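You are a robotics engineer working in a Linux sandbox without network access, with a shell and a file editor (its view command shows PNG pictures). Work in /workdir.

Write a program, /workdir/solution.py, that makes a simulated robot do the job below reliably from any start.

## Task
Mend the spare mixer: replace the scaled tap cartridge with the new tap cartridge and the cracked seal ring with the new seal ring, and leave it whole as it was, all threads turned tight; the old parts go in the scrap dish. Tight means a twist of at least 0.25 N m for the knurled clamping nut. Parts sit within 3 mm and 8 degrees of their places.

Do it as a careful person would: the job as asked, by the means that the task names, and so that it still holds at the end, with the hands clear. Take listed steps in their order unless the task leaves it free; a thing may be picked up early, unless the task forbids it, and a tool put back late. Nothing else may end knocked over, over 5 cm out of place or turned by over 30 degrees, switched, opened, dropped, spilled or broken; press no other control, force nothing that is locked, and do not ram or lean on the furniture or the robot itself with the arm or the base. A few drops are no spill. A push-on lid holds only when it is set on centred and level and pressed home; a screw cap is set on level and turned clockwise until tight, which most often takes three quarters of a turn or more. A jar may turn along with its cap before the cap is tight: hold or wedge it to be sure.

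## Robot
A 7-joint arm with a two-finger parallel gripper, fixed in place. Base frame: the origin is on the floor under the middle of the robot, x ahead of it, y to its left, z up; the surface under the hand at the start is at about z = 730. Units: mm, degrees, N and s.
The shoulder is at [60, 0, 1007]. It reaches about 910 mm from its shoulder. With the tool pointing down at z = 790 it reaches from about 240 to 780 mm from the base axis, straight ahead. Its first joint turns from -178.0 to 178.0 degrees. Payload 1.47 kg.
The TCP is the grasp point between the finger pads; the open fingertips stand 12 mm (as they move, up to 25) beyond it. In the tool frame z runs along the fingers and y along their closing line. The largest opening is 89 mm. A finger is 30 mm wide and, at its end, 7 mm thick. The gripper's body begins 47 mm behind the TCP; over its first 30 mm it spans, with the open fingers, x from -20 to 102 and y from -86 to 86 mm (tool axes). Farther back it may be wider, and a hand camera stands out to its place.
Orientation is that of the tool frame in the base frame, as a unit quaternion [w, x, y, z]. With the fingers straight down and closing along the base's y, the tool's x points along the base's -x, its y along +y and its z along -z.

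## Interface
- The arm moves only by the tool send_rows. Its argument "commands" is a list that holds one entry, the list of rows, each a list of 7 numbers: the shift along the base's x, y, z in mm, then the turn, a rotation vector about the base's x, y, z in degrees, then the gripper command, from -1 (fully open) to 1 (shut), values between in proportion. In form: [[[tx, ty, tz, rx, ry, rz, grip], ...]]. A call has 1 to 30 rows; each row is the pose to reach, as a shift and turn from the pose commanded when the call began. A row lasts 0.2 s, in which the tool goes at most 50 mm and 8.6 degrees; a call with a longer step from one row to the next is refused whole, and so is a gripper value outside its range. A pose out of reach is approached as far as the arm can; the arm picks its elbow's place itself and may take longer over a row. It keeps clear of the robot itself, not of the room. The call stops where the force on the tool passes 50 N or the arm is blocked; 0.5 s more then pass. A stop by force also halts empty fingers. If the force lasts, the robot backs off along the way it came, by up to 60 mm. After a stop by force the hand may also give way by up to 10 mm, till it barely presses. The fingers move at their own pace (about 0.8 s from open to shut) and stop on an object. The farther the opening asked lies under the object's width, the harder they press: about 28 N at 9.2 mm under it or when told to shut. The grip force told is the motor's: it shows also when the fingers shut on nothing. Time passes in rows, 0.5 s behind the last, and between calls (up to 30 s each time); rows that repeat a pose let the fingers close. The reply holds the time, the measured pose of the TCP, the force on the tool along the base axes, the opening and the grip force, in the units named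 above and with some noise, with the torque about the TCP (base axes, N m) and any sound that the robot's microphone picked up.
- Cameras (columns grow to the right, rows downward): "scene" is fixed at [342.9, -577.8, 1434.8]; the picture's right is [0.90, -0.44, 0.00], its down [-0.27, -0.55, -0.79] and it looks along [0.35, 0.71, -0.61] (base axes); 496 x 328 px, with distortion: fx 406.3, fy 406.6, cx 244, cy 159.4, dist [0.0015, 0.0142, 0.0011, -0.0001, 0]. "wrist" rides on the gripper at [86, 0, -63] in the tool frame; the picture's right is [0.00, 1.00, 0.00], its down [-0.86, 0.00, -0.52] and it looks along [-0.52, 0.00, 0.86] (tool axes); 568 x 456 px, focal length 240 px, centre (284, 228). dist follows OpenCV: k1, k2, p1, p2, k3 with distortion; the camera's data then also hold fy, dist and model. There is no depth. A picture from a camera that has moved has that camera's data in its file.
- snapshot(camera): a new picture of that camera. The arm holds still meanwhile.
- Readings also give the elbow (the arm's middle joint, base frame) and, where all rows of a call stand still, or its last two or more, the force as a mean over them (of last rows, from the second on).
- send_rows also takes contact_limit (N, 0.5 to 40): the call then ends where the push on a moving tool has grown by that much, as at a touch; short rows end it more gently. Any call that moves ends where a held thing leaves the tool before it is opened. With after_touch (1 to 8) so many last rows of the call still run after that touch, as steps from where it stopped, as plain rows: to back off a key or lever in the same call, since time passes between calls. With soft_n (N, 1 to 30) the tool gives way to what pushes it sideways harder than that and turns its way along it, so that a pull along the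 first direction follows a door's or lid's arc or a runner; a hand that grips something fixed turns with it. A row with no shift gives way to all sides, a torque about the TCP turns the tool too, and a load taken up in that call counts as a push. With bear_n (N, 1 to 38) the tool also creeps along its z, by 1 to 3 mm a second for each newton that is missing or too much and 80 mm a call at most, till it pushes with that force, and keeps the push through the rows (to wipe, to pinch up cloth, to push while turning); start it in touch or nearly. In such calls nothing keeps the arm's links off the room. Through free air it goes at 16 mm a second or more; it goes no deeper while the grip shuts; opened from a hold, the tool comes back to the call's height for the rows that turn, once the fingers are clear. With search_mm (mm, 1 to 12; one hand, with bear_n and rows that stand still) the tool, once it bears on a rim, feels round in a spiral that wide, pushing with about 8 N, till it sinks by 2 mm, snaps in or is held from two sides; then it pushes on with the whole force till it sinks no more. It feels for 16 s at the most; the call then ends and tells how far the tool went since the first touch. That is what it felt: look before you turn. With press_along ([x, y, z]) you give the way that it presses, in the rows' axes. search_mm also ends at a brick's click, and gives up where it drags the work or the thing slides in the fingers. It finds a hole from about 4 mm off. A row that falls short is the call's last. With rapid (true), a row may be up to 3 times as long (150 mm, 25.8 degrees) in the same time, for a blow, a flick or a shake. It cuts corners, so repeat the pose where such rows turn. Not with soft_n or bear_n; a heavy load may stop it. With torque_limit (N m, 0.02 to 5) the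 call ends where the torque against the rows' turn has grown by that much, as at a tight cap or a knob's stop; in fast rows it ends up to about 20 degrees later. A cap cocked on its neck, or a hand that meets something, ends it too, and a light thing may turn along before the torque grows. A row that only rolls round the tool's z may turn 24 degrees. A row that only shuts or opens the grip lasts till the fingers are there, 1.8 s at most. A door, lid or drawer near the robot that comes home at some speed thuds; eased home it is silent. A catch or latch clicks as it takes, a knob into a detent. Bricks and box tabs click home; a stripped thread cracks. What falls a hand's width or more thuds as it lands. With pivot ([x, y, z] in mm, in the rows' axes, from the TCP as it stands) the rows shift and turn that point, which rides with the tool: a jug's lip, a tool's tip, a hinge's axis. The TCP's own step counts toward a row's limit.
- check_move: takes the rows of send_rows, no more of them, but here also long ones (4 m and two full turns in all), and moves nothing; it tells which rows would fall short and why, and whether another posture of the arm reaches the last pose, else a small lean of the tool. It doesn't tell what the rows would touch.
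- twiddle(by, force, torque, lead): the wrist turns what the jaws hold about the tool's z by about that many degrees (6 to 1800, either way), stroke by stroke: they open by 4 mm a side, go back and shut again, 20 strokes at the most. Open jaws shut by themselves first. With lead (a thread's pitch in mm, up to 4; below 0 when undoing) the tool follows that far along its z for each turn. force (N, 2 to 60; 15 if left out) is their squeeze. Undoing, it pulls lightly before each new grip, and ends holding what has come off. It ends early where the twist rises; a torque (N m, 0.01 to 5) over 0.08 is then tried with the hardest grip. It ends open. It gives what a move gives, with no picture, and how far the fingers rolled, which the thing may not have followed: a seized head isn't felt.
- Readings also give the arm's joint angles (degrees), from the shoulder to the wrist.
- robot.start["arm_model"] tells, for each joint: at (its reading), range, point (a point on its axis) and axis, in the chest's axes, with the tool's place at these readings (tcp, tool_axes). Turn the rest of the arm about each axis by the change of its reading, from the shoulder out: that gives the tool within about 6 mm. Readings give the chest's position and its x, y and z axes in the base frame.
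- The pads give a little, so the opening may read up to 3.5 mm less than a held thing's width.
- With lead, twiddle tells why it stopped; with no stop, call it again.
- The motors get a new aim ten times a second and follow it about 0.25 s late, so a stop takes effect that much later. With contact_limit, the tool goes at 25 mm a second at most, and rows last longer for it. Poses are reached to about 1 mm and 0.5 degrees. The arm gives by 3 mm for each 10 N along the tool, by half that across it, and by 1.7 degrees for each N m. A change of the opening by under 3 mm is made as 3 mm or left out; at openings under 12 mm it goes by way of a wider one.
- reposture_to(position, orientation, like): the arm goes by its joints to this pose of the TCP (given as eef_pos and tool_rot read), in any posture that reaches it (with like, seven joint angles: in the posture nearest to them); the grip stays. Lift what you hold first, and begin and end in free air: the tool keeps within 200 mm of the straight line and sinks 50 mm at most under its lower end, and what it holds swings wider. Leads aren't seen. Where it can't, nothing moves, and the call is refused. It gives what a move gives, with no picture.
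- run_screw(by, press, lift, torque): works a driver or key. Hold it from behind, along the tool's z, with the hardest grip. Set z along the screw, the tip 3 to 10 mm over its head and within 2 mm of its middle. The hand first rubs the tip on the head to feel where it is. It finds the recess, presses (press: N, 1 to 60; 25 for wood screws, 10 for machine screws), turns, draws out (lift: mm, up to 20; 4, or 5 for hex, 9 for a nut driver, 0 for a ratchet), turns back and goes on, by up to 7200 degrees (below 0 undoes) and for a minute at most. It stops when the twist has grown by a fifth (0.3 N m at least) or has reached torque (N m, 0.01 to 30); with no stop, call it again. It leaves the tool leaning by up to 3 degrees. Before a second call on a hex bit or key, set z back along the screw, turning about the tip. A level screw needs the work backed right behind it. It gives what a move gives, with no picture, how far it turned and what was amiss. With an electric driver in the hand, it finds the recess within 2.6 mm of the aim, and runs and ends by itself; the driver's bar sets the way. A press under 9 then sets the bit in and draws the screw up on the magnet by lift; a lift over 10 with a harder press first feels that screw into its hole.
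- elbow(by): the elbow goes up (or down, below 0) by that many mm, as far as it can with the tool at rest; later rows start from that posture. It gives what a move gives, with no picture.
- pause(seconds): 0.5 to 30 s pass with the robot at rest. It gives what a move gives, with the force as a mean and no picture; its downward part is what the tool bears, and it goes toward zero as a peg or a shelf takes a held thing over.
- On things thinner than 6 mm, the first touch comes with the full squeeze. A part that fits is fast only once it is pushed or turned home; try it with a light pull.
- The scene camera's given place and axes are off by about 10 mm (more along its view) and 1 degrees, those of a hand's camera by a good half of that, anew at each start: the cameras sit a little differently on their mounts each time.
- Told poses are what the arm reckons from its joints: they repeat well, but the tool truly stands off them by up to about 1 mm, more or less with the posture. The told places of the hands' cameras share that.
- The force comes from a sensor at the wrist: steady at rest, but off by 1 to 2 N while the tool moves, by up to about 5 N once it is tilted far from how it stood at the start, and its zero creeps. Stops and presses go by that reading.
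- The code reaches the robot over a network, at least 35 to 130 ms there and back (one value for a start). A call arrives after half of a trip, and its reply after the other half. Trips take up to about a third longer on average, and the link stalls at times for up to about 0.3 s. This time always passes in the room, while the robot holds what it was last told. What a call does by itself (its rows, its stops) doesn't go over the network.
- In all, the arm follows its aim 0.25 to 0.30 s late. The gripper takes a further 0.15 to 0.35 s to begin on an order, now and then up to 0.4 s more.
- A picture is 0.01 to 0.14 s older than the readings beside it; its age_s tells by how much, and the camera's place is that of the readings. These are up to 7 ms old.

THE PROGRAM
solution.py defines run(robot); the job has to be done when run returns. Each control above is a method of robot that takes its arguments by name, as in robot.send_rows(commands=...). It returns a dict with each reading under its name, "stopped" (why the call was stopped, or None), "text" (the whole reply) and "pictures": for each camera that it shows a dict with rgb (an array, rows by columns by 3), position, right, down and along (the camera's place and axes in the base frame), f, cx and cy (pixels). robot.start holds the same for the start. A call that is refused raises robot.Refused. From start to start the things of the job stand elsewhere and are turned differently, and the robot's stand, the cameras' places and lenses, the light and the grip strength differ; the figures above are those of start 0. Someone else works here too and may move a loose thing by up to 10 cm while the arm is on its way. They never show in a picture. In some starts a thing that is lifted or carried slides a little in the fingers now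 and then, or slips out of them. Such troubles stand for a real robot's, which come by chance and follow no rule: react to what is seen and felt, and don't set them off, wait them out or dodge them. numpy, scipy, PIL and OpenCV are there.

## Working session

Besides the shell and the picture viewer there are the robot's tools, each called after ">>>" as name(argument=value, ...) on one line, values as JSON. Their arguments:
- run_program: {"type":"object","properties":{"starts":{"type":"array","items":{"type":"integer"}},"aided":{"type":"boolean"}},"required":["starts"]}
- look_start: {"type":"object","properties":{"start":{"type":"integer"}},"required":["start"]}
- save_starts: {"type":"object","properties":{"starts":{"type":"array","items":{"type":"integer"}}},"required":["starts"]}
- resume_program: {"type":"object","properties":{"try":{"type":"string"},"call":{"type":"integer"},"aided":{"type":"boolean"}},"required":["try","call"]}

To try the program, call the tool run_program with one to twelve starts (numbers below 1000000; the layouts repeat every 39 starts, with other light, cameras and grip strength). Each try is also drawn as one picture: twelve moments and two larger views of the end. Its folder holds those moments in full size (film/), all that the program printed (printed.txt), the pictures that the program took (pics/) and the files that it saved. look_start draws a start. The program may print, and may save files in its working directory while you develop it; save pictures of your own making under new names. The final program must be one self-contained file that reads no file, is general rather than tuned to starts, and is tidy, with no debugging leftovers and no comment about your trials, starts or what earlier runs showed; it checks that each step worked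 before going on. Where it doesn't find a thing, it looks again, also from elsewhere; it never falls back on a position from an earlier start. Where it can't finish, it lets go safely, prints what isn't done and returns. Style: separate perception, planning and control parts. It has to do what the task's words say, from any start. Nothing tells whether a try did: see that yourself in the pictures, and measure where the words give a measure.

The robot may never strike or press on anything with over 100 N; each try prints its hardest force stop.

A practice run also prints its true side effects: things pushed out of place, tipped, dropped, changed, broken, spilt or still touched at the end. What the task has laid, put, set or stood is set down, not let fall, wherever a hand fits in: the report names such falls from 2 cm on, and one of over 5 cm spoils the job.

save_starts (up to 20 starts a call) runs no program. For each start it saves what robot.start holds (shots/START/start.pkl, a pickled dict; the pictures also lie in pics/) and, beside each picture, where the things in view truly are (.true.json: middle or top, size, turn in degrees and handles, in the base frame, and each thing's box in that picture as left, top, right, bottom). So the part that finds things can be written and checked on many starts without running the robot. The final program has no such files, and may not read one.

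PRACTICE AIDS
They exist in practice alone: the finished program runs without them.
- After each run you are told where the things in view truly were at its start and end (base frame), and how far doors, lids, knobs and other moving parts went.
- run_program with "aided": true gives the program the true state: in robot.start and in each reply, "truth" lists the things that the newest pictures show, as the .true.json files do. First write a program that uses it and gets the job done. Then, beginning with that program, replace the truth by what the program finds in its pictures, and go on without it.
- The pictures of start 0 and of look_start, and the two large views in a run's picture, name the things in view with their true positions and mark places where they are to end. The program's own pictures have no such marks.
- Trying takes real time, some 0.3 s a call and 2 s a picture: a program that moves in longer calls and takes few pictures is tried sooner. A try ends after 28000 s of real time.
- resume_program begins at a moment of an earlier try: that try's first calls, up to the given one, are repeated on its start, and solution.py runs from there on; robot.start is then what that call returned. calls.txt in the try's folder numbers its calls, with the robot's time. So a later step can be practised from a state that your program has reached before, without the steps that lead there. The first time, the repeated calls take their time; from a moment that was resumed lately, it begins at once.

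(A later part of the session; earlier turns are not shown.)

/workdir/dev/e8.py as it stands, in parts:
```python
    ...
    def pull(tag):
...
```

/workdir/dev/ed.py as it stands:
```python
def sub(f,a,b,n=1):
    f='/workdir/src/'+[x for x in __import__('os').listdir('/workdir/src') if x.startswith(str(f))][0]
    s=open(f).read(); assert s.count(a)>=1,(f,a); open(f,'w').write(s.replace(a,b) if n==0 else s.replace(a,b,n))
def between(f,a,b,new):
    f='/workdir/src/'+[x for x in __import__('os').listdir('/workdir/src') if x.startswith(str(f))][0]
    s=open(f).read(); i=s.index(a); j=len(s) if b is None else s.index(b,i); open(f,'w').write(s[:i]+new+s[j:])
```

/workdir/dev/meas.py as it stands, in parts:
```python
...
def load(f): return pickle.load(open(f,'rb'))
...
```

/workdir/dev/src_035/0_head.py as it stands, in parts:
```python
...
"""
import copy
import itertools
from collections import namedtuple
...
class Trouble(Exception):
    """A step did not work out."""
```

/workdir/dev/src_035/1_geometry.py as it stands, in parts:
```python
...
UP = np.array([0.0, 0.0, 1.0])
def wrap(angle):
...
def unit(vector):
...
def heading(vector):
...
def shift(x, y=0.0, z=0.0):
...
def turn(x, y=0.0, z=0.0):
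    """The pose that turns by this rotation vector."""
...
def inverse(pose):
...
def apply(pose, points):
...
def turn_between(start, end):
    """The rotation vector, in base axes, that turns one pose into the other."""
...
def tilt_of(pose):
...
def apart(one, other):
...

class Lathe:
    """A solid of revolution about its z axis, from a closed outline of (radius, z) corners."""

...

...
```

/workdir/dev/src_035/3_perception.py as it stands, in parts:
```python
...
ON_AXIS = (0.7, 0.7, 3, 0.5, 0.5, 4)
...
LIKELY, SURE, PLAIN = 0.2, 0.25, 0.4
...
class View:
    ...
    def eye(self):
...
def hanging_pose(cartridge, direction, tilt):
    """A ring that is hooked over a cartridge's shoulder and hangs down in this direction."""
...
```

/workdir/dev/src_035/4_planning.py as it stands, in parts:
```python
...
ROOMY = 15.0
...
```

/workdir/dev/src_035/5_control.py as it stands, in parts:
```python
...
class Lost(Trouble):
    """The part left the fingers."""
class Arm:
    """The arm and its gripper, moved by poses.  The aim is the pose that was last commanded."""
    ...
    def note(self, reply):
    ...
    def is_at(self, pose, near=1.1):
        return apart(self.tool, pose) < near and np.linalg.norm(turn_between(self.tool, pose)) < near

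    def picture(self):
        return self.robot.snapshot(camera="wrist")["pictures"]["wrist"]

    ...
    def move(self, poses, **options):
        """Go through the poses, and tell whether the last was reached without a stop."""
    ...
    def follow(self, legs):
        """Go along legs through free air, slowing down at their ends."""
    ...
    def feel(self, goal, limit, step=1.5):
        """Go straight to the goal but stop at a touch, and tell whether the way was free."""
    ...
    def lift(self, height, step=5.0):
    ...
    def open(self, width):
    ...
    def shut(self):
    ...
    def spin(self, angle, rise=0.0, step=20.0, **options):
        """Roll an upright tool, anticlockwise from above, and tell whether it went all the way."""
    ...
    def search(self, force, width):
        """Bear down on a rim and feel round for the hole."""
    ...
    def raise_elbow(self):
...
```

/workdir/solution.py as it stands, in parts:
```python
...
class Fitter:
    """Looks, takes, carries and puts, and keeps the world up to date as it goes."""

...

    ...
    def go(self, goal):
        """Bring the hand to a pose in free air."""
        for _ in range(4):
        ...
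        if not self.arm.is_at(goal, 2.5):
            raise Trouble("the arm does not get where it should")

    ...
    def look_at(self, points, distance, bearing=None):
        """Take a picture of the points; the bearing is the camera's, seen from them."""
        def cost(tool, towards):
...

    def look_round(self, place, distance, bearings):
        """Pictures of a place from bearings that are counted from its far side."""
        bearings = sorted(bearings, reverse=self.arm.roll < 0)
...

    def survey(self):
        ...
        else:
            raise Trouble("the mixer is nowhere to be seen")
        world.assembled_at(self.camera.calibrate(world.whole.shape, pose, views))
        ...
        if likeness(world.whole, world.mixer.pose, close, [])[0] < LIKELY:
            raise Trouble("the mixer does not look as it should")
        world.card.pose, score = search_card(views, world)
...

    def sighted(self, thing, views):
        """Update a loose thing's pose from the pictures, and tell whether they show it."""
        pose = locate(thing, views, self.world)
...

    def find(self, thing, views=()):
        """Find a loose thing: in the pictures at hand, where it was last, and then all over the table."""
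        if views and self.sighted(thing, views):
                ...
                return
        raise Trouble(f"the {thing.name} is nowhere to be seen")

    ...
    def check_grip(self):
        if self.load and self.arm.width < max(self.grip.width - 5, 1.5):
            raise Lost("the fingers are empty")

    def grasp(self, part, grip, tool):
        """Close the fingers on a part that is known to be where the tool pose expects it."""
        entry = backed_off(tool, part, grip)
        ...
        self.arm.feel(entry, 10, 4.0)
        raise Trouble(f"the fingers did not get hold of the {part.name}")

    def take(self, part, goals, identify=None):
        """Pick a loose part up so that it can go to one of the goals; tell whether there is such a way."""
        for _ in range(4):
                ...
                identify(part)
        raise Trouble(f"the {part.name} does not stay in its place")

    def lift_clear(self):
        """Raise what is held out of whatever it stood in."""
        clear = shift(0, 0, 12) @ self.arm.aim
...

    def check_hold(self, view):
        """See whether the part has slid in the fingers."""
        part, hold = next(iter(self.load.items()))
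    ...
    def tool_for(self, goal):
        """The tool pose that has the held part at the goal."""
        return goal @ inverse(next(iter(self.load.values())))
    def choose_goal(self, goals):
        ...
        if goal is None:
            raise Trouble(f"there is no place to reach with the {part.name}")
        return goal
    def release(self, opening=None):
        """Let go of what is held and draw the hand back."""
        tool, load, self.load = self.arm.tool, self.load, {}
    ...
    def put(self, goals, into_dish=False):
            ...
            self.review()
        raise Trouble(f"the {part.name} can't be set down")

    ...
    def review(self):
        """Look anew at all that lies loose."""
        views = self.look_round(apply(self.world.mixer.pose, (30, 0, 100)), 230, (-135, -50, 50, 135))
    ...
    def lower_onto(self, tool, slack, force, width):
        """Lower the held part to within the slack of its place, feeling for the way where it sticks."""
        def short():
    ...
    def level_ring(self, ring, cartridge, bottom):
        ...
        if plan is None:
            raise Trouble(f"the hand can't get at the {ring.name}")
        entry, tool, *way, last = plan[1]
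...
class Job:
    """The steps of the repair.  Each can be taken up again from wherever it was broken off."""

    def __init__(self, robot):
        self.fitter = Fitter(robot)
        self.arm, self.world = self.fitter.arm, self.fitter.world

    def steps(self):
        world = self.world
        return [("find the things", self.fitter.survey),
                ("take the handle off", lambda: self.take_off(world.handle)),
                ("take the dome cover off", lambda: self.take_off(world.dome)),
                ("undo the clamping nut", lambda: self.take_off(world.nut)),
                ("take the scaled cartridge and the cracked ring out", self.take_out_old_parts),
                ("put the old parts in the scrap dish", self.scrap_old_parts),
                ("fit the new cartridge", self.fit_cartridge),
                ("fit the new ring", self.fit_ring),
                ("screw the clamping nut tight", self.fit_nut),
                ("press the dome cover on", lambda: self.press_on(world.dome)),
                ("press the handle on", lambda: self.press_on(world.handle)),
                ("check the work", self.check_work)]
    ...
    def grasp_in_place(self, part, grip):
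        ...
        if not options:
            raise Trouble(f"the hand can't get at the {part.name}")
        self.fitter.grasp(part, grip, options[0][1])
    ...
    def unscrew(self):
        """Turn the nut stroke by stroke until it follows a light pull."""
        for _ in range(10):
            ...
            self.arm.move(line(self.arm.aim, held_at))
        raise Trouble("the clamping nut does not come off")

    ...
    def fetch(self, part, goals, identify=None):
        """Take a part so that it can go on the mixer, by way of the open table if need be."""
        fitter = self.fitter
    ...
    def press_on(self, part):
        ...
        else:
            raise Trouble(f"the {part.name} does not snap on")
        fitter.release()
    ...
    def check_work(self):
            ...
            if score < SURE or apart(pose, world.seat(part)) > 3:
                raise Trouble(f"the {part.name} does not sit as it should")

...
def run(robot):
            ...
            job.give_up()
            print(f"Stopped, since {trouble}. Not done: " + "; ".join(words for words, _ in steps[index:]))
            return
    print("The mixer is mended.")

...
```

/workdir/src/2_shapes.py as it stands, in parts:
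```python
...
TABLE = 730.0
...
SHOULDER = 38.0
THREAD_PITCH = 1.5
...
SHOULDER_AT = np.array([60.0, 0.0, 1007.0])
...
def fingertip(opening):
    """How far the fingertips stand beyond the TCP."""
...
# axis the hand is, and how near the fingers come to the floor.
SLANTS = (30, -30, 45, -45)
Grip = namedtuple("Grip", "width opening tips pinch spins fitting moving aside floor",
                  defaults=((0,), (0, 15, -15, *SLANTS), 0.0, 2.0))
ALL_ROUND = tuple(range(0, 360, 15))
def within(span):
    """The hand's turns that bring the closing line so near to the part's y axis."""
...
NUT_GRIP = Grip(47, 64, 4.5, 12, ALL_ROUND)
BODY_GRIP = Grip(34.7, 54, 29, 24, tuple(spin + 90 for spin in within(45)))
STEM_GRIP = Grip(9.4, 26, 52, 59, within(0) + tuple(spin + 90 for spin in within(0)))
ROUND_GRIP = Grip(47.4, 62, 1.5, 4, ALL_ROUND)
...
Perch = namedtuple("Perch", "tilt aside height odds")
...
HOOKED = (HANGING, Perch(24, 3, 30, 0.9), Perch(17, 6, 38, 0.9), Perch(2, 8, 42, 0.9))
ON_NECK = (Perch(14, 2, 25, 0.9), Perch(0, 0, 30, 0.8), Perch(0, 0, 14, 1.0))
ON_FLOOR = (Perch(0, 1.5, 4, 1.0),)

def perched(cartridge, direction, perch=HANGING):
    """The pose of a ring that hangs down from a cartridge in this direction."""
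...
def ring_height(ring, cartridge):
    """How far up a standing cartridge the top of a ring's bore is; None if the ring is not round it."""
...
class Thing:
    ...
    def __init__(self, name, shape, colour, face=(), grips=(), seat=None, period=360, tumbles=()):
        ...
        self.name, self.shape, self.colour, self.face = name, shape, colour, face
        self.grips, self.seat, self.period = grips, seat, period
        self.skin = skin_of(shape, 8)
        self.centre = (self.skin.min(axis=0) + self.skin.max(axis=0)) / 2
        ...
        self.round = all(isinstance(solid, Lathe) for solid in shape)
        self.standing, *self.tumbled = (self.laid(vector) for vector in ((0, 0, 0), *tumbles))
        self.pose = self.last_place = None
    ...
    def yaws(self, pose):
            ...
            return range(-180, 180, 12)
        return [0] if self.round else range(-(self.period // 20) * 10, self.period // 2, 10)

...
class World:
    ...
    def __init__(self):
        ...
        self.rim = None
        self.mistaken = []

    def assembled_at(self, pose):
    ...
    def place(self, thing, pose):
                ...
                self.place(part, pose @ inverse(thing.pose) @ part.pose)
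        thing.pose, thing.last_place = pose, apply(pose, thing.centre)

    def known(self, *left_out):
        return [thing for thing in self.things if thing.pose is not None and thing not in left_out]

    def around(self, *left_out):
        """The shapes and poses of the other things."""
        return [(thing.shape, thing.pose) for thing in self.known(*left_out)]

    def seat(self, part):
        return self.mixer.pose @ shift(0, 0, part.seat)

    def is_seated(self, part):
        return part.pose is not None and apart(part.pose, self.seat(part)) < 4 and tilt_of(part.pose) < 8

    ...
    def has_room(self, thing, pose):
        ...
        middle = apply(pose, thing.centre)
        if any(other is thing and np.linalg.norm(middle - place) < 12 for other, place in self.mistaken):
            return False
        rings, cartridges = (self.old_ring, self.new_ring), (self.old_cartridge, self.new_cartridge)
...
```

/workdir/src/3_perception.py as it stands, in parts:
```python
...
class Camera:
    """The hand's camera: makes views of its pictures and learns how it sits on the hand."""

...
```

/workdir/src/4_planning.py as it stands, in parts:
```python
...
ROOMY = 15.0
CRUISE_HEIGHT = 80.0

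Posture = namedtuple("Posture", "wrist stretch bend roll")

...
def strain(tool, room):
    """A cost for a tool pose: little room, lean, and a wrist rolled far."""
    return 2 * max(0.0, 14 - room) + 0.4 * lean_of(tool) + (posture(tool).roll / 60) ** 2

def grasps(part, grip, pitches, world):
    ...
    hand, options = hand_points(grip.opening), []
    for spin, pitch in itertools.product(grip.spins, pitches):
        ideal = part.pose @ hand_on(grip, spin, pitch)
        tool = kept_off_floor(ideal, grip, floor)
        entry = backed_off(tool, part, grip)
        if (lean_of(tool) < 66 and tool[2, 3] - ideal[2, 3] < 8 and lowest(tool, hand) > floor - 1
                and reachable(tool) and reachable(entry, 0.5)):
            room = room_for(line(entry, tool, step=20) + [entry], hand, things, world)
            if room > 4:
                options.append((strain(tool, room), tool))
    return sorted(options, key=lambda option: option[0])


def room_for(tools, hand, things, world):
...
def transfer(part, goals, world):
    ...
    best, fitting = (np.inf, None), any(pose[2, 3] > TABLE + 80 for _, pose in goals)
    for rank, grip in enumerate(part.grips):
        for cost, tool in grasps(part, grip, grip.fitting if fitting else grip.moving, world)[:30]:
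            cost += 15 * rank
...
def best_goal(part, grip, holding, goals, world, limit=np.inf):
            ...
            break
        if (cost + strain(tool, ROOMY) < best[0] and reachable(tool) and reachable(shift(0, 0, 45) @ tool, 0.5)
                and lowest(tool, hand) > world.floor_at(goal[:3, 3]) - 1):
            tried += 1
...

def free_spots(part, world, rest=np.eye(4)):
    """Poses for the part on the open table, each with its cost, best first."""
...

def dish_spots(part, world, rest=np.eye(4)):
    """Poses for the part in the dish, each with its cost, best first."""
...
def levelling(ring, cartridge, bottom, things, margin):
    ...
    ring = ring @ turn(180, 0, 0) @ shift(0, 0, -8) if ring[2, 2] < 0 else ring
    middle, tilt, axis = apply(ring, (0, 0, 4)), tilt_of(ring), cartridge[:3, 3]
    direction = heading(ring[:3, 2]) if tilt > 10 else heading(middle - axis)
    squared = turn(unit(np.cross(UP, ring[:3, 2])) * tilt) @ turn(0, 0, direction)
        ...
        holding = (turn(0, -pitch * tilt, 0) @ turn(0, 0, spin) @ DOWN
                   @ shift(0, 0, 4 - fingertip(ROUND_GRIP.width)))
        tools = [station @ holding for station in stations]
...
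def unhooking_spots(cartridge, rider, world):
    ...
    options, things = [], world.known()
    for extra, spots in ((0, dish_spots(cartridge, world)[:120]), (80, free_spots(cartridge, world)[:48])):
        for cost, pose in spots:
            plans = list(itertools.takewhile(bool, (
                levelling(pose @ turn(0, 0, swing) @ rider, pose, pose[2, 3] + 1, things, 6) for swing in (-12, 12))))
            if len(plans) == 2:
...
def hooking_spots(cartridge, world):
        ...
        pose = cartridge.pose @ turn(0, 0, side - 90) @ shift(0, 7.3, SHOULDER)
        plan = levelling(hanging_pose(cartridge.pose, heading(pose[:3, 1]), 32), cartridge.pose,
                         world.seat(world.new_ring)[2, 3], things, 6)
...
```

```bash
cd /workdir && cat > /tmp/e4.py <<'EOF'
exec(open('/workdir/dev/ed.py').read())
sub(0,'import copy\n','import contextlib\nimport copy\n')
sub(1,'''class Lathe:''','''def is_near(one, other, distance, angle):
    return apart(one, other) < distance and np.linalg.norm(turn_between(one, other)) < angle


class Lathe:''')
# ---- shapes
sub(2,'''SLANTS = (30, -30, 45, -45)
''','''SLANTS = (30, -30, 45, -45)
ANY_SLANT = tuple(range(-165, 181, 15))
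''')
sub(2,'defaults=((0,), (0, 15, -15, *SLANTS), 0.0, 2.0))','defaults=((0,), ANY_SLANT, 0.0, 2.0))')
sub(2,'''STEM_GRIP = Grip(9.4, 26, 52, 59, within(0) + tuple(spin + 90 for spin in within(0)))''',
'''STEM_GRIP = Grip(9.4, 26, 52, 59, (0, 90, 180, 270), (0,), (0, 15, -15, *SLANTS))''')
sub(2,'''        self.grips, self.seat, self.period = grips, seat, period
''','''        self.grips, self.seat = grips, seat
''')
sub(2,'''        self.standing, *self.tumbled''','''        self.period = 1 if self.round else period
        self.standing, *self.tumbled''')
sub(2,'''        return [0] if self.round else range(-(self.period // 20) * 10, self.period // 2, 10)''',
'''        return range(-(self.period // 20) * 10, (self.period + 1) // 2, 10)''')
sub(2,'''        self.mistaken = []
''','''        self.astray = set()
        self.mistakes = []
''')
sub(2,'''        thing.pose, thing.last_place = pose, apply(pose, thing.centre)
''','''        thing.pose, thing.last_place = pose, apply(pose, thing.centre)
        self.astray.discard(thing)

    def doubt(self, part, pose):
        """Note that a part has to be looked for, which was last at this pose."""
        self.place(part, pose)
        self.astray.add(part)

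    def partner(self, ring):
        """The cartridge that a ring goes with; None for other things."""
        return {self.old_ring: self.old_cartridge, self.new_ring: self.new_cartridge}.get(ring)
''')
sub(2,'''        if any(other is thing and np.linalg.norm(middle - place) < 12 for other, place in self.mistaken):
            return False''','''        if sum(other is thing and is_near(pose, false, 12, 15) for other, false in self.mistakes) > 1:
            return False''')
sub(2,'''        return part.pose is not None and apart(part.pose, self.seat(part)) < 4 and tilt_of(part.pose) < 8''',
'''        return part.pose is not None and apart(part.pose, self.seat(part)) < 4 and tilt_of(part.pose) < 8''')
# ---- planning
sub(4,'''    """A cost for a tool pose: little room, lean, and a wrist rolled far."""
    return 2 * max(0.0, 14 - room) + 0.4 * lean_of(tool) + (posture(tool).roll / 60) ** 2''',
'''    """A cost for a tool pose: little room, lean, a wrist rolled far, and an arm near its limits."""
    return (2 * max(0.0, 14 - room) + 10 * max(0.0, 4 - room) + 0.4 * lean_of(tool)
            + (posture(tool).roll / 60) ** 2 + 25 * (not reachable(tool)))''')
between(4,'    for spin, pitch in itertools.product(grip.spins, pitches):','    return sorted(options','''    for spin, pitch in itertools.product(grip.spins, pitches):
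        ideal = part.pose @ hand_on(grip, spin, pitch)
        if lean_of(ideal) > 66 or abs(ideal[2, 1]) > 0.35:
            continue
        tool = kept_off_floor(ideal, grip, floor)
        entry = backed_off(tool, part, grip)
        if (tool[2, 3] - ideal[2, 3] < 8 and lowest(tool, hand) > floor - 1
                and reachable(tool, 0.6) and reachable(entry, 0.8)):
            room = room_for(line(entry, tool, step=20) + [entry], hand, things, world)
            if room > 1.5:
                options.append((strain(tool, room) + 200 * abs(tool[2, 1]), tool))
''')
sub(4,'''    for rank, grip in enumerate(part.grips):
        for cost, tool in grasps(part, grip, grip.fitting if fitting else grip.moving, world)[:30]:''',
'''    for rank, grip in enumerate(part.grips if tilt_of(part.pose) < 30 else part.grips[:1]):
        for cost, tool in grasps(part, grip, grip.fitting if fitting else grip.moving, world)[:60]:''')
sub(4,'''        if (cost + strain(tool, ROOMY) < best[0] and reachable(tool) and reachable(shift(0, 0, 45) @ tool, 0.5)
                and lowest(tool, hand) > world.floor_at(goal[:3, 3]) - 1):''',
'''        if (lean_of(tool) < 66 and cost + strain(tool, ROOMY) < best[0] and reachable(tool, 0.3)
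                and reachable(shift(0, 0, 45) @ tool, 0.6)
                and lowest(tool, hand) > world.floor_at(goal[:3, 3]) - 1):''')
sub(4,'def free_spots(part, world, rest=np.eye(4)):','def free_spots(part, world, rest):')
sub(4,'def dish_spots(part, world, rest=np.eye(4)):','def dish_spots(part, world, rest):')
sub(4,'''    for extra, spots in ((0, dish_spots(cartridge, world)[:120]), (80, free_spots(cartridge, world)[:48])):
        for cost, pose in spots:
            plans = list(itertools.takewhile(bool, (
                levelling(pose @ turn(0, 0, swing) @ rider, pose, pose[2, 3] + 1, things, 6) for swing in (-12, 12))))''',
'''    for extra, spots in ((0, dish_spots(cartridge, world, cartridge.standing)[:120]),
                         (80, free_spots(cartridge, world, cartridge.standing)[:48])):
        for cost, pose in spots:
            plans = list(itertools.takewhile(bool, (
                levelling(pose @ turn(0, 0, swing) @ rider, pose, pose[2, 3] + RING_DROP, things, 6)
                for swing in (-12, 12))))''')
sub(4,'CRUISE_HEIGHT = 80.0\n','CRUISE_HEIGHT = 80.0\nRING_DEPTH, RING_DROP = 8.0, 6.0\n')
sub(4,'''    middle, tilt, axis = apply(ring, (0, 0, 4)), tilt_of(ring), cartridge[:3, 3]
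''','''    middle, tilt, axis = apply(ring, (0, 0, 4)), tilt_of(ring), apply(cartridge, (0, -0.7, 0))
''')
sub(4,'@ shift(0, 0, 4 - fingertip(ROUND_GRIP.width)))','@ shift(0, 0, RING_DEPTH - fingertip(ROUND_GRIP.width)))')
sub(4,'hanging_pose(cartridge.pose, heading(pose[:3, 1]), 32)','perched(cartridge.pose, heading(pose[:3, 1]))')
# ---- control
sub(5,'''        return apart(self.tool, pose) < near and np.linalg.norm(turn_between(self.tool, pose)) < near''','''        return is_near(self.tool, pose, near, near)''')
sub(5,'''    def picture(self):''','''    def pause(self):
        self.note(self.robot.pause(seconds=1.0))

    def picture(self):''')
EOF
python3 /tmp/e4.py
cat > src/6_skills.py <<'EOF'


# =====================================================================================
# Skills
# =====================================================================================

class Fitter:
    """Looks, takes, carries and puts, and keeps the world up to date as it goes."""

    def __init__(self, robot):
        self.arm, self.world = Arm(robot), World()
        self.first_sight = robot.start["pictures"]["wrist"], self.arm.tool, self.arm.width
        self.camera = Camera(*self.first_sight[:2])
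        self.load, self.grip = {}, None

    # ----- moving and looking -----

    def hand(self):
        return hand_points(self.arm.width, self.load.items())

    def go(self, goal):
        """Bring the hand to a pose in free air."""
        for _ in range(4):
            if self.arm.is_at(goal):
                return
            if self.arm.tool[2, 3] > TABLE + 130 and apart(self.arm.tool, goal) > 60:
                self.arm.raise_elbow()
            self.arm.follow(route(self.arm.aim, self.arm.roll, goal, self.hand(), self.world.known()))
            self.check_grip()
        if not self.arm.is_at(goal, 2.5):
            raise Trouble("the arm does not get where it should")

    def look(self):
        return self.camera.view(self.arm.picture(), self.arm.tool, self.arm.width, self.load.items())

    def look_at(self, points, distance, bearing=None):
        """Take a picture of the points; the bearing is the camera's, seen from them."""
        def cost(tool, towards):
            aside = 0.0 if bearing is None else abs(wrap(heading(towards) - bearing))
            return aside + 0.1 * abs(posture(tool).roll - self.arm.roll) + 0.1 * np.linalg.norm(towards)
        self.go(viewpoint(points, distance, self.camera.mount, self.hand(), self.world.known(), cost))
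        return self.look()

    def look_round(self, place, distance, bearings):
        """Pictures of a place from bearings that are counted from its far side."""
        bearings = sorted(bearings, reverse=self.arm.roll < 0)
        return [self.look_at(place[None], distance, heading(place - SHOULDER_AT) + bearing)
                for bearing in bearings]

    def look_round_mixer(self, bearings=(-135, -50, 50, 135)):
        return self.look_round(apply(self.world.mixer.pose, (30, 0, 100)), 230, bearings)

    # ----- finding -----

    def survey(self):
        """Find the mixer from high up, then from close by, and then the card behind it."""
        world, arm, camera = self.world, self.arm, self.camera
        camera.mount = camera.told_mount
        for thing in world.things:
            thing.pose = None
        views, middle = [camera.view(*self.first_sight)], heading(self.first_sight[1][:3, 3]) / 2
        for bearing in (middle, middle - 30, middle + 30):
            for roll in np.copysign(125, arm.roll) * np.array((1, -1)):
                arm.follow([line(arm.aim, high_lookout(bearing, roll), arm.roll)])
                views.append(self.look())
            world.rim = table_rim(views)
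            guess, score = search_table(world.whole, views, world)
            if score >= 0.15:
                break
        else:
            world.mistakes.clear()
            raise Trouble("the mixer is nowhere to be seen")
        world.assembled_at(camera.calibrate(world.whole.shape, guess, views))
        world.card.pose = search_card(views, world).pose
        close = self.look_round_mixer()
        world.assembled_at(camera.calibrate(world.whole.shape, world.mixer.pose, views + close))
        if likeness(world.whole, world.mixer.pose, close, [])[0] < LIKELY:
            world.mistakes.append((world.whole, guess))
            raise Trouble("the mixer does not look as it should")
        world.card.pose = search_card(views, world).pose
        world.rim = table_rim(views + close)
        return close

    def sighted(self, thing, views):
        """Update a loose thing's pose from the pictures, and tell whether they show it."""
        seen = locate(thing, views, self.world)
        if seen is not None:
            self.world.place(thing, seen.pose)
        return seen is not None

    def confirmed(self, thing):
        """Have a close look at what seems to be the thing, with an open mind as to how it lies."""
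        views = self.look_round(thing.middle, 120 + thing.radius, (-60, 60))
        thing.pose = None
        return self.sighted(thing, views)

    def find(self, thing, views=()):
        """Find a loose thing: in the pictures at hand, where it was last, and then all over the table."""
        if views and self.sighted(thing, views):
            return
        for place, distance, bearings in hunting_grounds(thing, self.world):
            if self.sighted(thing, self.look_round(place, distance, bearings)) and self.confirmed(thing):
                return
        self.world.mistakes.clear()
        raise Trouble(f"the {thing.name} is nowhere to be seen")

    def find_rib(self, cartridge):
        """Look at a standing cartridge's sides, one after the other, until its rib shows."""
        contrasts, unseen, bearing = {}, [0, 90, 180, 270], None
        for _ in range(5):
            view, before = self.look_at(cartridge.points[::20], 170, bearing), cartridge.pose
            self.find(cartridge, [view])
            if not is_near(before, cartridge.pose, 8, 30):
                contrasts, unseen = {}, [0, 90, 180, 270]
            for side in (0, 90, 180, 270):
                contrast = rib_contrast(cartridge.pose @ turn(0, 0, side), view, self.world.around(cartridge))
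                if contrast is not None:
                    contrasts[side] = max(contrast, contrasts.get(side, contrast))
            unseen = [side for side in unseen if side not in contrasts]
            if not unseen or max(contrasts.values(), default=0) > 0.6:
                break
            bearing = heading(-(cartridge.pose @ turn(0, 0, unseen.pop(0)))[:3, 1])
        side = max((0, 90, 180, 270), key=lambda side: contrasts.get(side, 0.25))
        cartridge.pose = cartridge.pose @ turn(0, 0, side)

    def found_on_cartridge(self, ring, cartridge):
        """See how a ring sits round a standing cartridge, and tell whether it is there."""
        world, views, fixed = self.world, [], self.world.on_mixer(cartridge)
        expected = None if ring_height(ring, cartridge) is None else heading(ring.middle - cartridge.middle)
        ring.pose = None
        for bearings in ((-70, 70), (0,), (140,)):
            views += self.look_round(apply(cartridge.pose, (0, 0, 35)), 160, bearings)
            if fixed:
                perches = HOOKED + ON_NECK + (SEATED if bare_neck(world.mixer, views) < 0.5 else ())
            else:
                perches = HOOKED + ON_FLOOR
                self.sighted(cartridge, views)
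            pose, score = ring_on(cartridge.pose, ring, perches, expected, views, world.around())
            if score >= SURE:
                world.place(ring, pose)
                return True
        return False

    def found_by_mixer(self, part):
        """Look for a part on top of the mixer and round its foot, and tell whether it is there."""
        world = self.world
        yaw = heading((world.mixer.pose if part.pose is None else part.pose)[:3, 0])
        views = self.look_round(apply(world.mixer.pose, (0, 0, 130)), 190, (-100, 0, 100))
        part.pose = None
        above, below = pose_on_mixer(part, yaw, views, world), locate(part, views, world)
        if below is not None and below.score > above.score:
            world.place(part, below.pose)
            if self.confirmed(part):
                return True
        if above.score >= SURE and not (world.partner(part) and bare_neck(world.mixer, views) > 0.5
                                        and apart(above.pose, world.seat(part)) < 6):
            world.place(part, above.pose)
        return part.pose is not None

    def retrieve(self, part):
        """Find a part that is astray: round its cartridge, on the mixer, or on the table."""
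        world, cartridge = self.world, self.world.partner(part)
        if part not in world.astray:
            return
        if (cartridge and cartridge.pose is not None and tilt_of(cartridge.pose) < 20
                and np.linalg.norm((cartridge.middle - part.last_place)[:2]) < 120
                and self.found_on_cartridge(part, cartridge)):
            return
        close = world.off_axis(part.last_place) < 100
        if not (close and self.found_by_mixer(part)):
            try:
                self.find(part)
            except Trouble:
                if not self.found_by_mixer(part):
                    raise

    # ----- taking -----

    def check_grip(self):
        if self.load and self.arm.width < max(self.grip.width - 5, 1.5):
            raise Lost("the fingers are empty")

    def grasp(self, part, grip, tool):
        """Close the fingers on a part that is known to be where the tool pose expects it."""
        entry = backed_off(tool, part, grip)
        self.arm.open(grip.opening)
        self.go(entry)
        self.arm.feel(tool, 5, 3.0)
        if self.arm.is_at(tool, 2.5):
            self.arm.shut()
            if abs(self.arm.width - grip.width) < 3.5:
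                self.load, self.grip, part.pose = {part: hold_of(part, grip, self.arm.tool)}, grip, None
                return
            self.arm.open(grip.opening)
        self.arm.feel(entry, 10, 4.0)
        self.world.mistakes.append((part, part.pose))
        self.world.doubt(part, part.pose)
        raise Trouble(f"the fingers did not get hold of the {part.name}")

    def grasp_in_place(self, part, grip):
        """Take hold of a part that is on the mixer."""
        options = grasps(part, grip, (0,), self.world)
        if not options:
            self.world.doubt(part, part.pose)
            raise Trouble(f"the hand can't get at the {part.name}")
        self.grasp(part, grip, options[0][1])

    def take(self, part, goals, identify=None):
        """Pick a loose part up so that it can go to one of the goals; tell whether there is such a way."""
        for _ in range(4):
            plan = transfer(part, goals, self.world)
            if plan is None:
                return False
            (grip, tool), planned = plan, part.pose
            self.arm.open(grip.opening)
            self.go(low_lookout(backed_off(tool, part, grip), self.hand(), self.world.known()))
            self.find(part, [self.look()])
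            if is_near(planned, part.pose, 6, 12):
                self.grasp(part, grip, part.pose @ inverse(planned) @ tool)
                self.lift_clear()
                return True
            if identify:
                identify(part)
        raise Trouble(f"the {part.name} does not stay in its place")

    def lift_clear(self):
        """Raise what is held out of whatever it stood in."""
        clear = shift(0, 0, 12) @ self.arm.aim
        if self.world.off_axis(clear[:3, 3]) < 45:
            clear = over_stack(clear, self.load.items(), self.world)
        self.arm.move(line(self.arm.aim, clear, step=6.0))
        self.check_grip()

    def check_hold(self, view):
        """See whether the part has slid in the fingers."""
        part, hold = next(iter(self.load.items()))
        seen = held_pose(part, self.arm.tool, hold, view, self.world.around())
        slide = inverse(self.arm.tool) @ seen.pose @ inverse(hold)
        self.load = {thing: slide @ pose for thing, pose in self.load.items()}

    def regrip(self, roll):
        """Take a new grip on a part that stays where it is, with the wrist at this roll."""
        self.arm.open(self.grip.width + 11)
        self.arm.spin(self.arm.roll - roll)
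        self.arm.shut()
        self.check_grip()

    def let_go(self):
        """Give up the hold: set down whatever is still between the fingers, and get the hand clear."""
        arm, world, load, self.load = self.arm, self.world, self.load, {}
        arm.pause()
        for part, hold in load.items():
            world.doubt(part, arm.tool @ hold)
            part.pose = part.pose if world.on_mixer(part) else None
        if arm.width > 2.5:
            with contextlib.suppress(Lost):
                arm.feel(shift(0, 0, TABLE - lowest(arm.aim, self.hand())) @ arm.aim, 3, 3.0)
        arm.open(self.grip.opening)
        arm.feel(pulled_in(arm.aim @ shift(0, 0, -40)), 10, 4.0)

    # ----- putting -----

    def tool_for(self, goal):
        """The tool pose that has the held part at the goal."""
        return goal @ inverse(next(iter(self.load.values())))

    def choose_goal(self, goals):
        part, hold = next(iter(self.load.items()))
        return best_goal(part, self.grip, inverse(hold), goals, self.world)[1]

    def release(self, opening=None):
        """Let go of what is held and draw the hand back."""
        tool, load, self.load = self.arm.tool, self.load, {}
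        for thing, hold in load.items():
            self.world.doubt(thing, tool @ hold)
        self.arm.open(opening or self.grip.opening)
        self.arm.feel(backed_off(self.arm.aim, next(iter(load)), self.grip), 10, 4.0)

    def put(self, goals):
        """Set the held part down at the best of the goals that the function gives; tell whether it can."""
        part, world = next(iter(self.load)), self.world
        for slack in (10, 10, 20, 20):
            goal = self.choose_goal(goals())
            if goal is None:
                return False
            self.go(low_lookout(shift(0, 0, 30) @ self.tool_for(goal), self.hand(), world.known()))
            view, dish = self.look(), world.dish.pose
            self.check_hold(view)
            if world.within_dish(goal[:3, 3]) > 0:
                self.find(world.dish, [view])
                if not is_near(dish, world.dish.pose, 5, 5):
                    continue
            tool = self.tool_for(goal)
            self.go(shift(0, 0, 30) @ tool)
            free = (self.arm.feel(shift(0, 0, 10) @ tool, 4, 3.0)
                    and self.arm.feel(shift(0, 0, -12) @ tool, 3, 1.0))
            if not free and self.arm.tool[2, 3] < tool[2, 3] + slack:
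                self.release()
                part.pose = goal
                self.find(part, [self.look()])
                return True
            self.lift_clear()
            self.review()
        raise Trouble(f"the {part.name} can't be set down")

    def park(self):
        """Set the held part down on the open table, upright if the hold allows."""
        part = next(iter(self.load))
        for rest in (part.standing, *part.tumbled):
            if self.put(lambda: free_spots(part, self.world, rest)):
                return
        raise Lost(f"there is no place to reach with the {part.name}")

    def review(self):
        """Look anew at all that lies loose."""
        views = self.look_round_mixer()
        for thing in self.world.loose():
            self.sighted(thing, views)

    # ----- fitting -----

    def set_on(self, goals, slack, force, width):
        """Lower the held part to within the slack of a goal on the mixer; give the tool pose that has it there.

        Where it does not go on, it is put aside for a fresh grip.
        """
        part = next(iter(self.load))
        for _ in range(2):
            goal = self.choose_goal(goals)
            if goal is None:
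                break
            self.go(over_stack(self.tool_for(goal), self.load.items(), self.world))
            self.check_hold(self.look())
            tool = self.tool_for(goal)
            self.go(over_stack(tool, self.load.items(), self.world))
            if self.lower_onto(tool, slack, force, width):
                return tool
            self.lift_clear()
        self.park()
        raise Trouble(f"the {part.name} does not go on the mixer")

    def sink(self, tool, force=4.0):
        """Go straight down to a touch; give how far that is short of the tool pose."""
        self.arm.feel(shift(0, 0, tool[2, 3] - 3 - self.arm.aim[2, 3]) @ self.arm.aim, force)
        return self.arm.tool[2, 3] - tool[2, 3]

    def lower_onto(self, tool, slack, force, width):
        """Lower the held part to within the slack of its place, feeling for the way where it sticks."""
        for _ in range(3):
            if self.sink(tool) <= slack:
                return True
            self.arm.search(force, width)
        return self.arm.tool[2, 3] - tool[2, 3] <= slack

    def hop_down(self, tool):
        """Lower a ring round a loose cartridge, which a push would drag: where it catches, try beside."""
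        across = unit(tool[:3, 0] * (1, 1, 0))
        for x, y in ((0, 0), (2, 0), (-2, 0), (0, 1.8), (0, -1.8), (4, 0), (-4, 0), (0, 0)):
            if x or y:
                self.arm.lift(4)
            above = shift(x * across + y * np.cross(UP, across) + (self.arm.aim - tool)[2, 3] * UP) @ tool
            self.arm.move(line(self.arm.aim, above))
            if self.sink(tool, 2.5) < 8:
                return

    def key_in(self, tool):
        """Turn a cartridge that sits on its rib until that drops into the slot; tell whether it did."""
        for sweep in (-10, *19 * [20]):
            if self.arm.roll < -140:
                self.regrip(self.arm.roll + 270)
                self.sink(tool)
            if not self.arm.spin(sweep, step=0.7, torque_limit=0.12):
                back = -np.sign(sweep)
                self.arm.spin(2 * back)
                if self.sink(tool) <= 2.5:
                    return True
                caught = not self.arm.spin(14 * back, step=0.7, torque_limit=0.12)
                self.arm.spin(-3 * back)
                return caught
        return False

    def lead_down(self, ring, cartridge):
        """Take a ring that is caught on a cartridge from outside, level it and lead it down."""
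        world, fixed = self.world, self.world.on_mixer(cartridge)
        bottom = world.seat(ring)[2, 3] if fixed else cartridge.pose[2, 3] + RING_DROP
        plan = levelling(ring.pose, cartridge.pose, bottom, world.known(ring, cartridge), 1)
        if plan is None:
            world.doubt(ring, ring.pose)
            raise Trouble(f"the hand can't get at the {ring.name}")
        entry, tool, *way, last = plan[1]
        self.grasp(ring, ROUND_GRIP, tool)
        for station in way:
            self.arm.move(line(self.arm.aim, station, step=3.0, turning=4.0))
        if fixed:
            self.lower_onto(last, 2.5, 5, 2.5)
        else:
            self.hop_down(last)
        self.release()
EOF
cat > src/7_job.py <<'EOF'


# =====================================================================================
# The job
# =====================================================================================

STROKE = 135.0
THREAD_TURN = 600.0
SNUG, TIGHT = 0.3, 0.45

Step = namedtuple("Step", "words advance needed", defaults=(True,))


class Job:
    """The steps of the repair.

    Each call of a step does what comes next, going by how things stand, and tells whether the step
    is done.  So a step can be taken up again from wherever it was broken off.
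    """

    def __init__(self, robot):
        self.fitter = Fitter(robot)
        self.arm, self.world = self.fitter.arm, self.fitter.world
        self.nut_threaded = True

    def steps(self):
        """The steps in their order; the later ones can't do without those that are needed."""
        world = self.world
        return [Step("find the things", self.find_things),
                Step("take the handle off", lambda: self.take_off(world.handle)),
                Step("take the dome cover off", lambda: self.take_off(world.dome)),
                Step("undo the clamping nut", lambda: self.take_off(world.nut)),
                Step("take the scaled cartridge and the cracked ring out", self.take_out_old_parts),
                Step("put the old parts in the scrap dish", self.scrap_old_parts, False),
                Step("fit the new cartridge", lambda: self.insert(world.new_cartridge)),
                Step("fit the new ring", self.fit_ring),
                Step("screw the clamping nut tight", self.fit_nut),
                Step("press the dome cover on", lambda: self.press_on(world.dome)),
                Step("press the handle on", lambda: self.press_on(world.handle)),
                Step("see that the old parts are in the scrap dish", self.check_dish, False),
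                Step("see that the mixer is whole", self.check_mixer, False)]

    def find_things(self):
        views = self.fitter.survey()
        for thing in (self.world.dish, self.world.new_cartridge, self.world.new_ring):
            self.fitter.find(thing, views)
        return True

    # ----- stripping -----

    def lift_off(self, part):
        self.fitter.grasp_in_place(part, part.grips[-1])
        if part is self.world.nut and self.nut_threaded:
            self.unscrew()
        self.arm.lift(12, 2.0)
        self.fitter.lift_clear()

    def take_off(self, part):
        self.fitter.retrieve(part)
        if self.world.on_mixer(part):
            self.lift_off(part)
        if self.fitter.load:
            self.fitter.park()
        return True

    def unscrew(self):
        """Turn the nut stroke by stroke until it follows a light pull."""
        for _ in range(10):
            self.fitter.regrip(STROKE)
            self.arm.spin(2 * STROKE, THREAD_PITCH * 2 * STROKE / 360, 15.0)
            held_at = self.arm.aim
            if self.arm.feel(shift(0, 0, 5) @ held_at, 4, 0.7):
                self.nut_threaded = False
                return
            self.arm.move(line(self.arm.aim, held_at))
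        raise Lost("the clamping nut does not come off")

    def hook(self, ring, cartridge):
        """Lift a ring from its seat and hook it over the cartridge's shoulder."""
        ring.pose = self.world.seat(ring)
        self.fitter.grasp_in_place(ring, ROUND_GRIP._replace(spins=(90, 270)))
        self.arm.lift(cartridge.pose[2, 3] + SHOULDER + 2 - self.world.seat(ring)[2, 3], 3.0)
        self.arm.move(line(self.arm.aim, shift(7.7 * self.world.mixer.pose[:3, 1]) @ self.arm.aim, step=2.0))
        self.arm.feel(shift(0, 0, -5) @ self.arm.aim, 2, 0.5)
        self.fitter.release()

    def take_out_old_parts(self):
        """Only what is inside keeps a ring round in the fingers, so it leaves the mixer on its cartridge."""
        world, fitter = self.world, self.fitter
        ring, cartridge = world.old_ring, world.old_cartridge
        fitter.retrieve(cartridge)
        fitter.retrieve(ring)
        if ring in fitter.load:
            rider = inverse(fitter.load[cartridge]) @ fitter.load[ring]
            if not fitter.put(lambda: unhooking_spots(cartridge, rider, world)):
                fitter.park()
        elif not world.on_mixer(ring):
            return self.take_off(cartridge)
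        elif not world.on_mixer(cartridge):
            self.insert(cartridge)
        elif world.is_seated(ring):
            self.hook(ring, cartridge)
        elif (ring_height(ring, cartridge) or 0) < SHOULDER - 3:
            fitter.lead_down(ring, cartridge)
        else:
            fitter.grasp_in_place(cartridge, STEM_GRIP)
            fitter.load[ring], ring.pose = inverse(self.arm.tool) @ ring.pose, None
            self.arm.lift(40, 3.0)
            fitter.lift_clear()
        return False

    def scrap_old_parts(self):
        world, fitter = self.world, self.fitter
        ring, cartridge = world.old_ring, world.old_cartridge
        fitter.retrieve(cartridge)
        fitter.retrieve(ring)
        if (ring_height(ring, cartridge) or 0) > 15:
            fitter.lead_down(ring, cartridge)
            return False
        for part in (cartridge, ring):
            if not world.in_dish(part):
                self.scrap(part)
                return False
        return True

    def scrap(self, part):
        """Bring a loose part to the dish, where it may lie as it does now."""
        world, fitter = self.world, self.fitter
        for rest in (part.standing, *part.tumbled):
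            if fitter.load or fitter.take(part, dish_spots(part, world, rest)):
                if fitter.put(lambda: dish_spots(part, world, rest)):
                    return
        self.shift_aside(part)

    # ----- putting together -----

    def shift_aside(self, part):
        """Bring a loose part to the open table, as near to upright as one move can."""
        rests = (part.standing, *part.tumbled)
        if not (self.fitter.load
                or any(self.fitter.take(part, free_spots(part, self.world, rest)) for rest in rests)):
            self.world.doubt(part, part.pose)
            raise Trouble(f"the hand can't get at the {part.name}")
        self.fitter.park()

    def fetch(self, part, goals, identify=None):
        """Take a part so that it can go on the mixer, by way of the open table if need be."""
        fitter = self.fitter
        fitter.retrieve(part)
        if self.world.on_mixer(part):
            self.lift_off(part)
        for _ in range(4):
            if fitter.load:
                return
            if identify and tilt_of(part.pose) < 30:
                identify(part)
            if tilt_of(part.pose) >= 30 or not fitter.take(part, goals, identify):
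                self.shift_aside(part)
        raise Trouble(f"the {part.name} can't be taken as it should")

    def insert(self, cartridge):
        world, fitter = self.world, self.fitter
        goals = [(0.0, world.seat(cartridge))]
        self.fetch(cartridge, goals, fitter.find_rib if cartridge is world.new_cartridge else None)
        tool = fitter.set_on(goals, 14, 8, 4)
        if self.arm.tool[2, 3] > tool[2, 3] + 2.5 and not fitter.key_in(tool):
            fitter.lift_clear()
            fitter.park()
            raise Trouble(f"the {cartridge.name} does not find its slot")
        fitter.release()
        cartridge.pose = None
        world.place(cartridge, world.seat(cartridge))
        return True

    def fit_ring(self):
        world, fitter = self.world, self.fitter
        ring, cartridge = world.new_ring, world.new_cartridge
        fitter.retrieve(ring)
        if world.is_seated(ring):
            return True
        if ring_height(ring, cartridge) is None:
            goals = hooking_spots(cartridge, world)
            self.fetch(ring, goals)
            fitter.set_on(goals, 4.5, 3, 2)
            fitter.release(13)
        else:
            fitter.lead_down(ring, cartridge)
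        return False

    def fit_nut(self):
        world, fitter, nut = self.world, self.fitter, self.world.nut
        start = world.seat(nut) @ shift(0, 0, 4)
        self.fetch(nut, turned_round(start))
        fitter.set_on(turned_round(start), 2.5, 6, 3)
        fitter.release()
        world.place(nut, start)
        fitter.grasp_in_place(nut, NUT_GRIP)
        self.nut_threaded = True
        turned = self.tighten()
        fitter.release()
        world.place(nut, world.seat(nut))
        if turned < THREAD_TURN:
            raise Trouble("the clamping nut does not get tight as it should")
        return True

    def tighten(self):
        """Turn the nut stroke by stroke; give how far it went till it was tight, or 0 if it never was."""
        arm, turned = self.arm, 0.0
        for _ in range(10):
            self.fitter.regrip(-STROKE)
            free = arm.spin(-2 * STROKE, -THREAD_PITCH * 2 * STROKE / 360, 9.0, torque_limit=SNUG)
            turned += arm.roll + STROKE
            if not free:
                self.fitter.regrip(arm.roll - 40 if arm.roll > 60 else arm.roll)
                if not arm.spin(-20, 0, 1.5, torque_limit=TIGHT) and "torque" in arm.stopped:
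                    return turned
        return 0.0

    def press_on(self, part):
        world, fitter, arm = self.world, self.fitter, self.arm
        seat = world.seat(part)
        goals = turned_round(seat) if part.round else [(0.0, seat)]
        self.fetch(part, goals)
        fitter.set_on(goals, 3.5, 5, 3)
        for force in (28, 38):
            touching = arm.tool
            arm.feel(shift(0, 0, -force * 0.95) @ arm.aim, force, force / 30)
            snapped = "snap" in arm.text
            if not arm.stopped:
                arm.move(line(arm.aim, shift(0, 0, -1.5) @ touching, step=4.0))
            if snapped:
                fitter.release()
                world.place(part, seat)
                return True
        fitter.lift_clear()
        fitter.park()
        raise Trouble(f"the {part.name} does not snap on")

    # ----- checking -----

    def check_dish(self):
        world, fitter = self.world, self.fitter
        if not fitter.load:
            views = fitter.look_round(world.dish.middle, 200, (-60, 60))
            fitter.find(world.dish, views)
            for part in (world.old_cartridge, world.old_ring):
                if part not in world.astray and not fitter.sighted(part, views):
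                    world.doubt(part, part.pose)
        return self.scrap_old_parts()

    def check_mixer(self):
        world = self.world
        views = self.fitter.look_round_mixer((-60, 60))
        for part in (world.dome, world.handle):
            seat = world.seat(part)
            pose, score = fitted_poses(part, [seat], grid(0, 1), ON_AXIS, views, world.around(part))[0]
            if score < SURE or not is_near(pose, seat, 3, 8):
                raise Trouble(f"the {part.name} does not sit as it should")
        return True

    # ----- troubles -----

    def persist(self, step):
        """Carry a step through, picking up after its troubles; give the last one if it can't be done."""
        troubles = []
        for _ in range(16):
            try:
                if step.advance():
                    return None
            except Trouble as trouble:
                troubles.append(trouble)
                if isinstance(trouble, Lost):
                    self.fitter.let_go()
                if len(troubles) > 6:
                    break
        return troubles[-1] if troubles else Trouble("it does not come right")

    def stand_back(self):
        """Put down what is held and get the hand clear of everything."""
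        fitter = self.fitter
        with contextlib.suppress(Trouble):
            if fitter.load:
                fitter.lift_clear()
                fitter.park()
        if fitter.load:
            fitter.let_go()
        with contextlib.suppress(Trouble):
            fitter.go(low_lookout(self.arm.aim, fitter.hand(), self.world.known()))


def run(robot):
    job = Job(robot)
    steps, undone = job.steps(), []
    for index, step in enumerate(steps):
        trouble = job.persist(step)
        if trouble:
            job.stand_back()
            undone.append(f"{step.words} ({trouble})")
            if step.needed:
                undone += [later.words for later in steps[index + 1:]]
                break
    print("Not done: " + "; ".join(undone) if undone else "The mixer is mended.")
EOF
python3 - <<'EOF'
exec(open('/workdir/dev/ed.py').read())
sub(2,'''ON_NECK = (Perch(14, 2, 25, 0.9), Perch(0, 0, 30, 0.8), Perch(0, 0, 14, 1.0))
''','''ON_NECK = (Perch(14, 2, 25, 0.9), Perch(0, 0, 30, 0.8))
SEATED = (Perch(0, 0, 14, 1.3),)
''')
EOF
```

```text
(no output)
```

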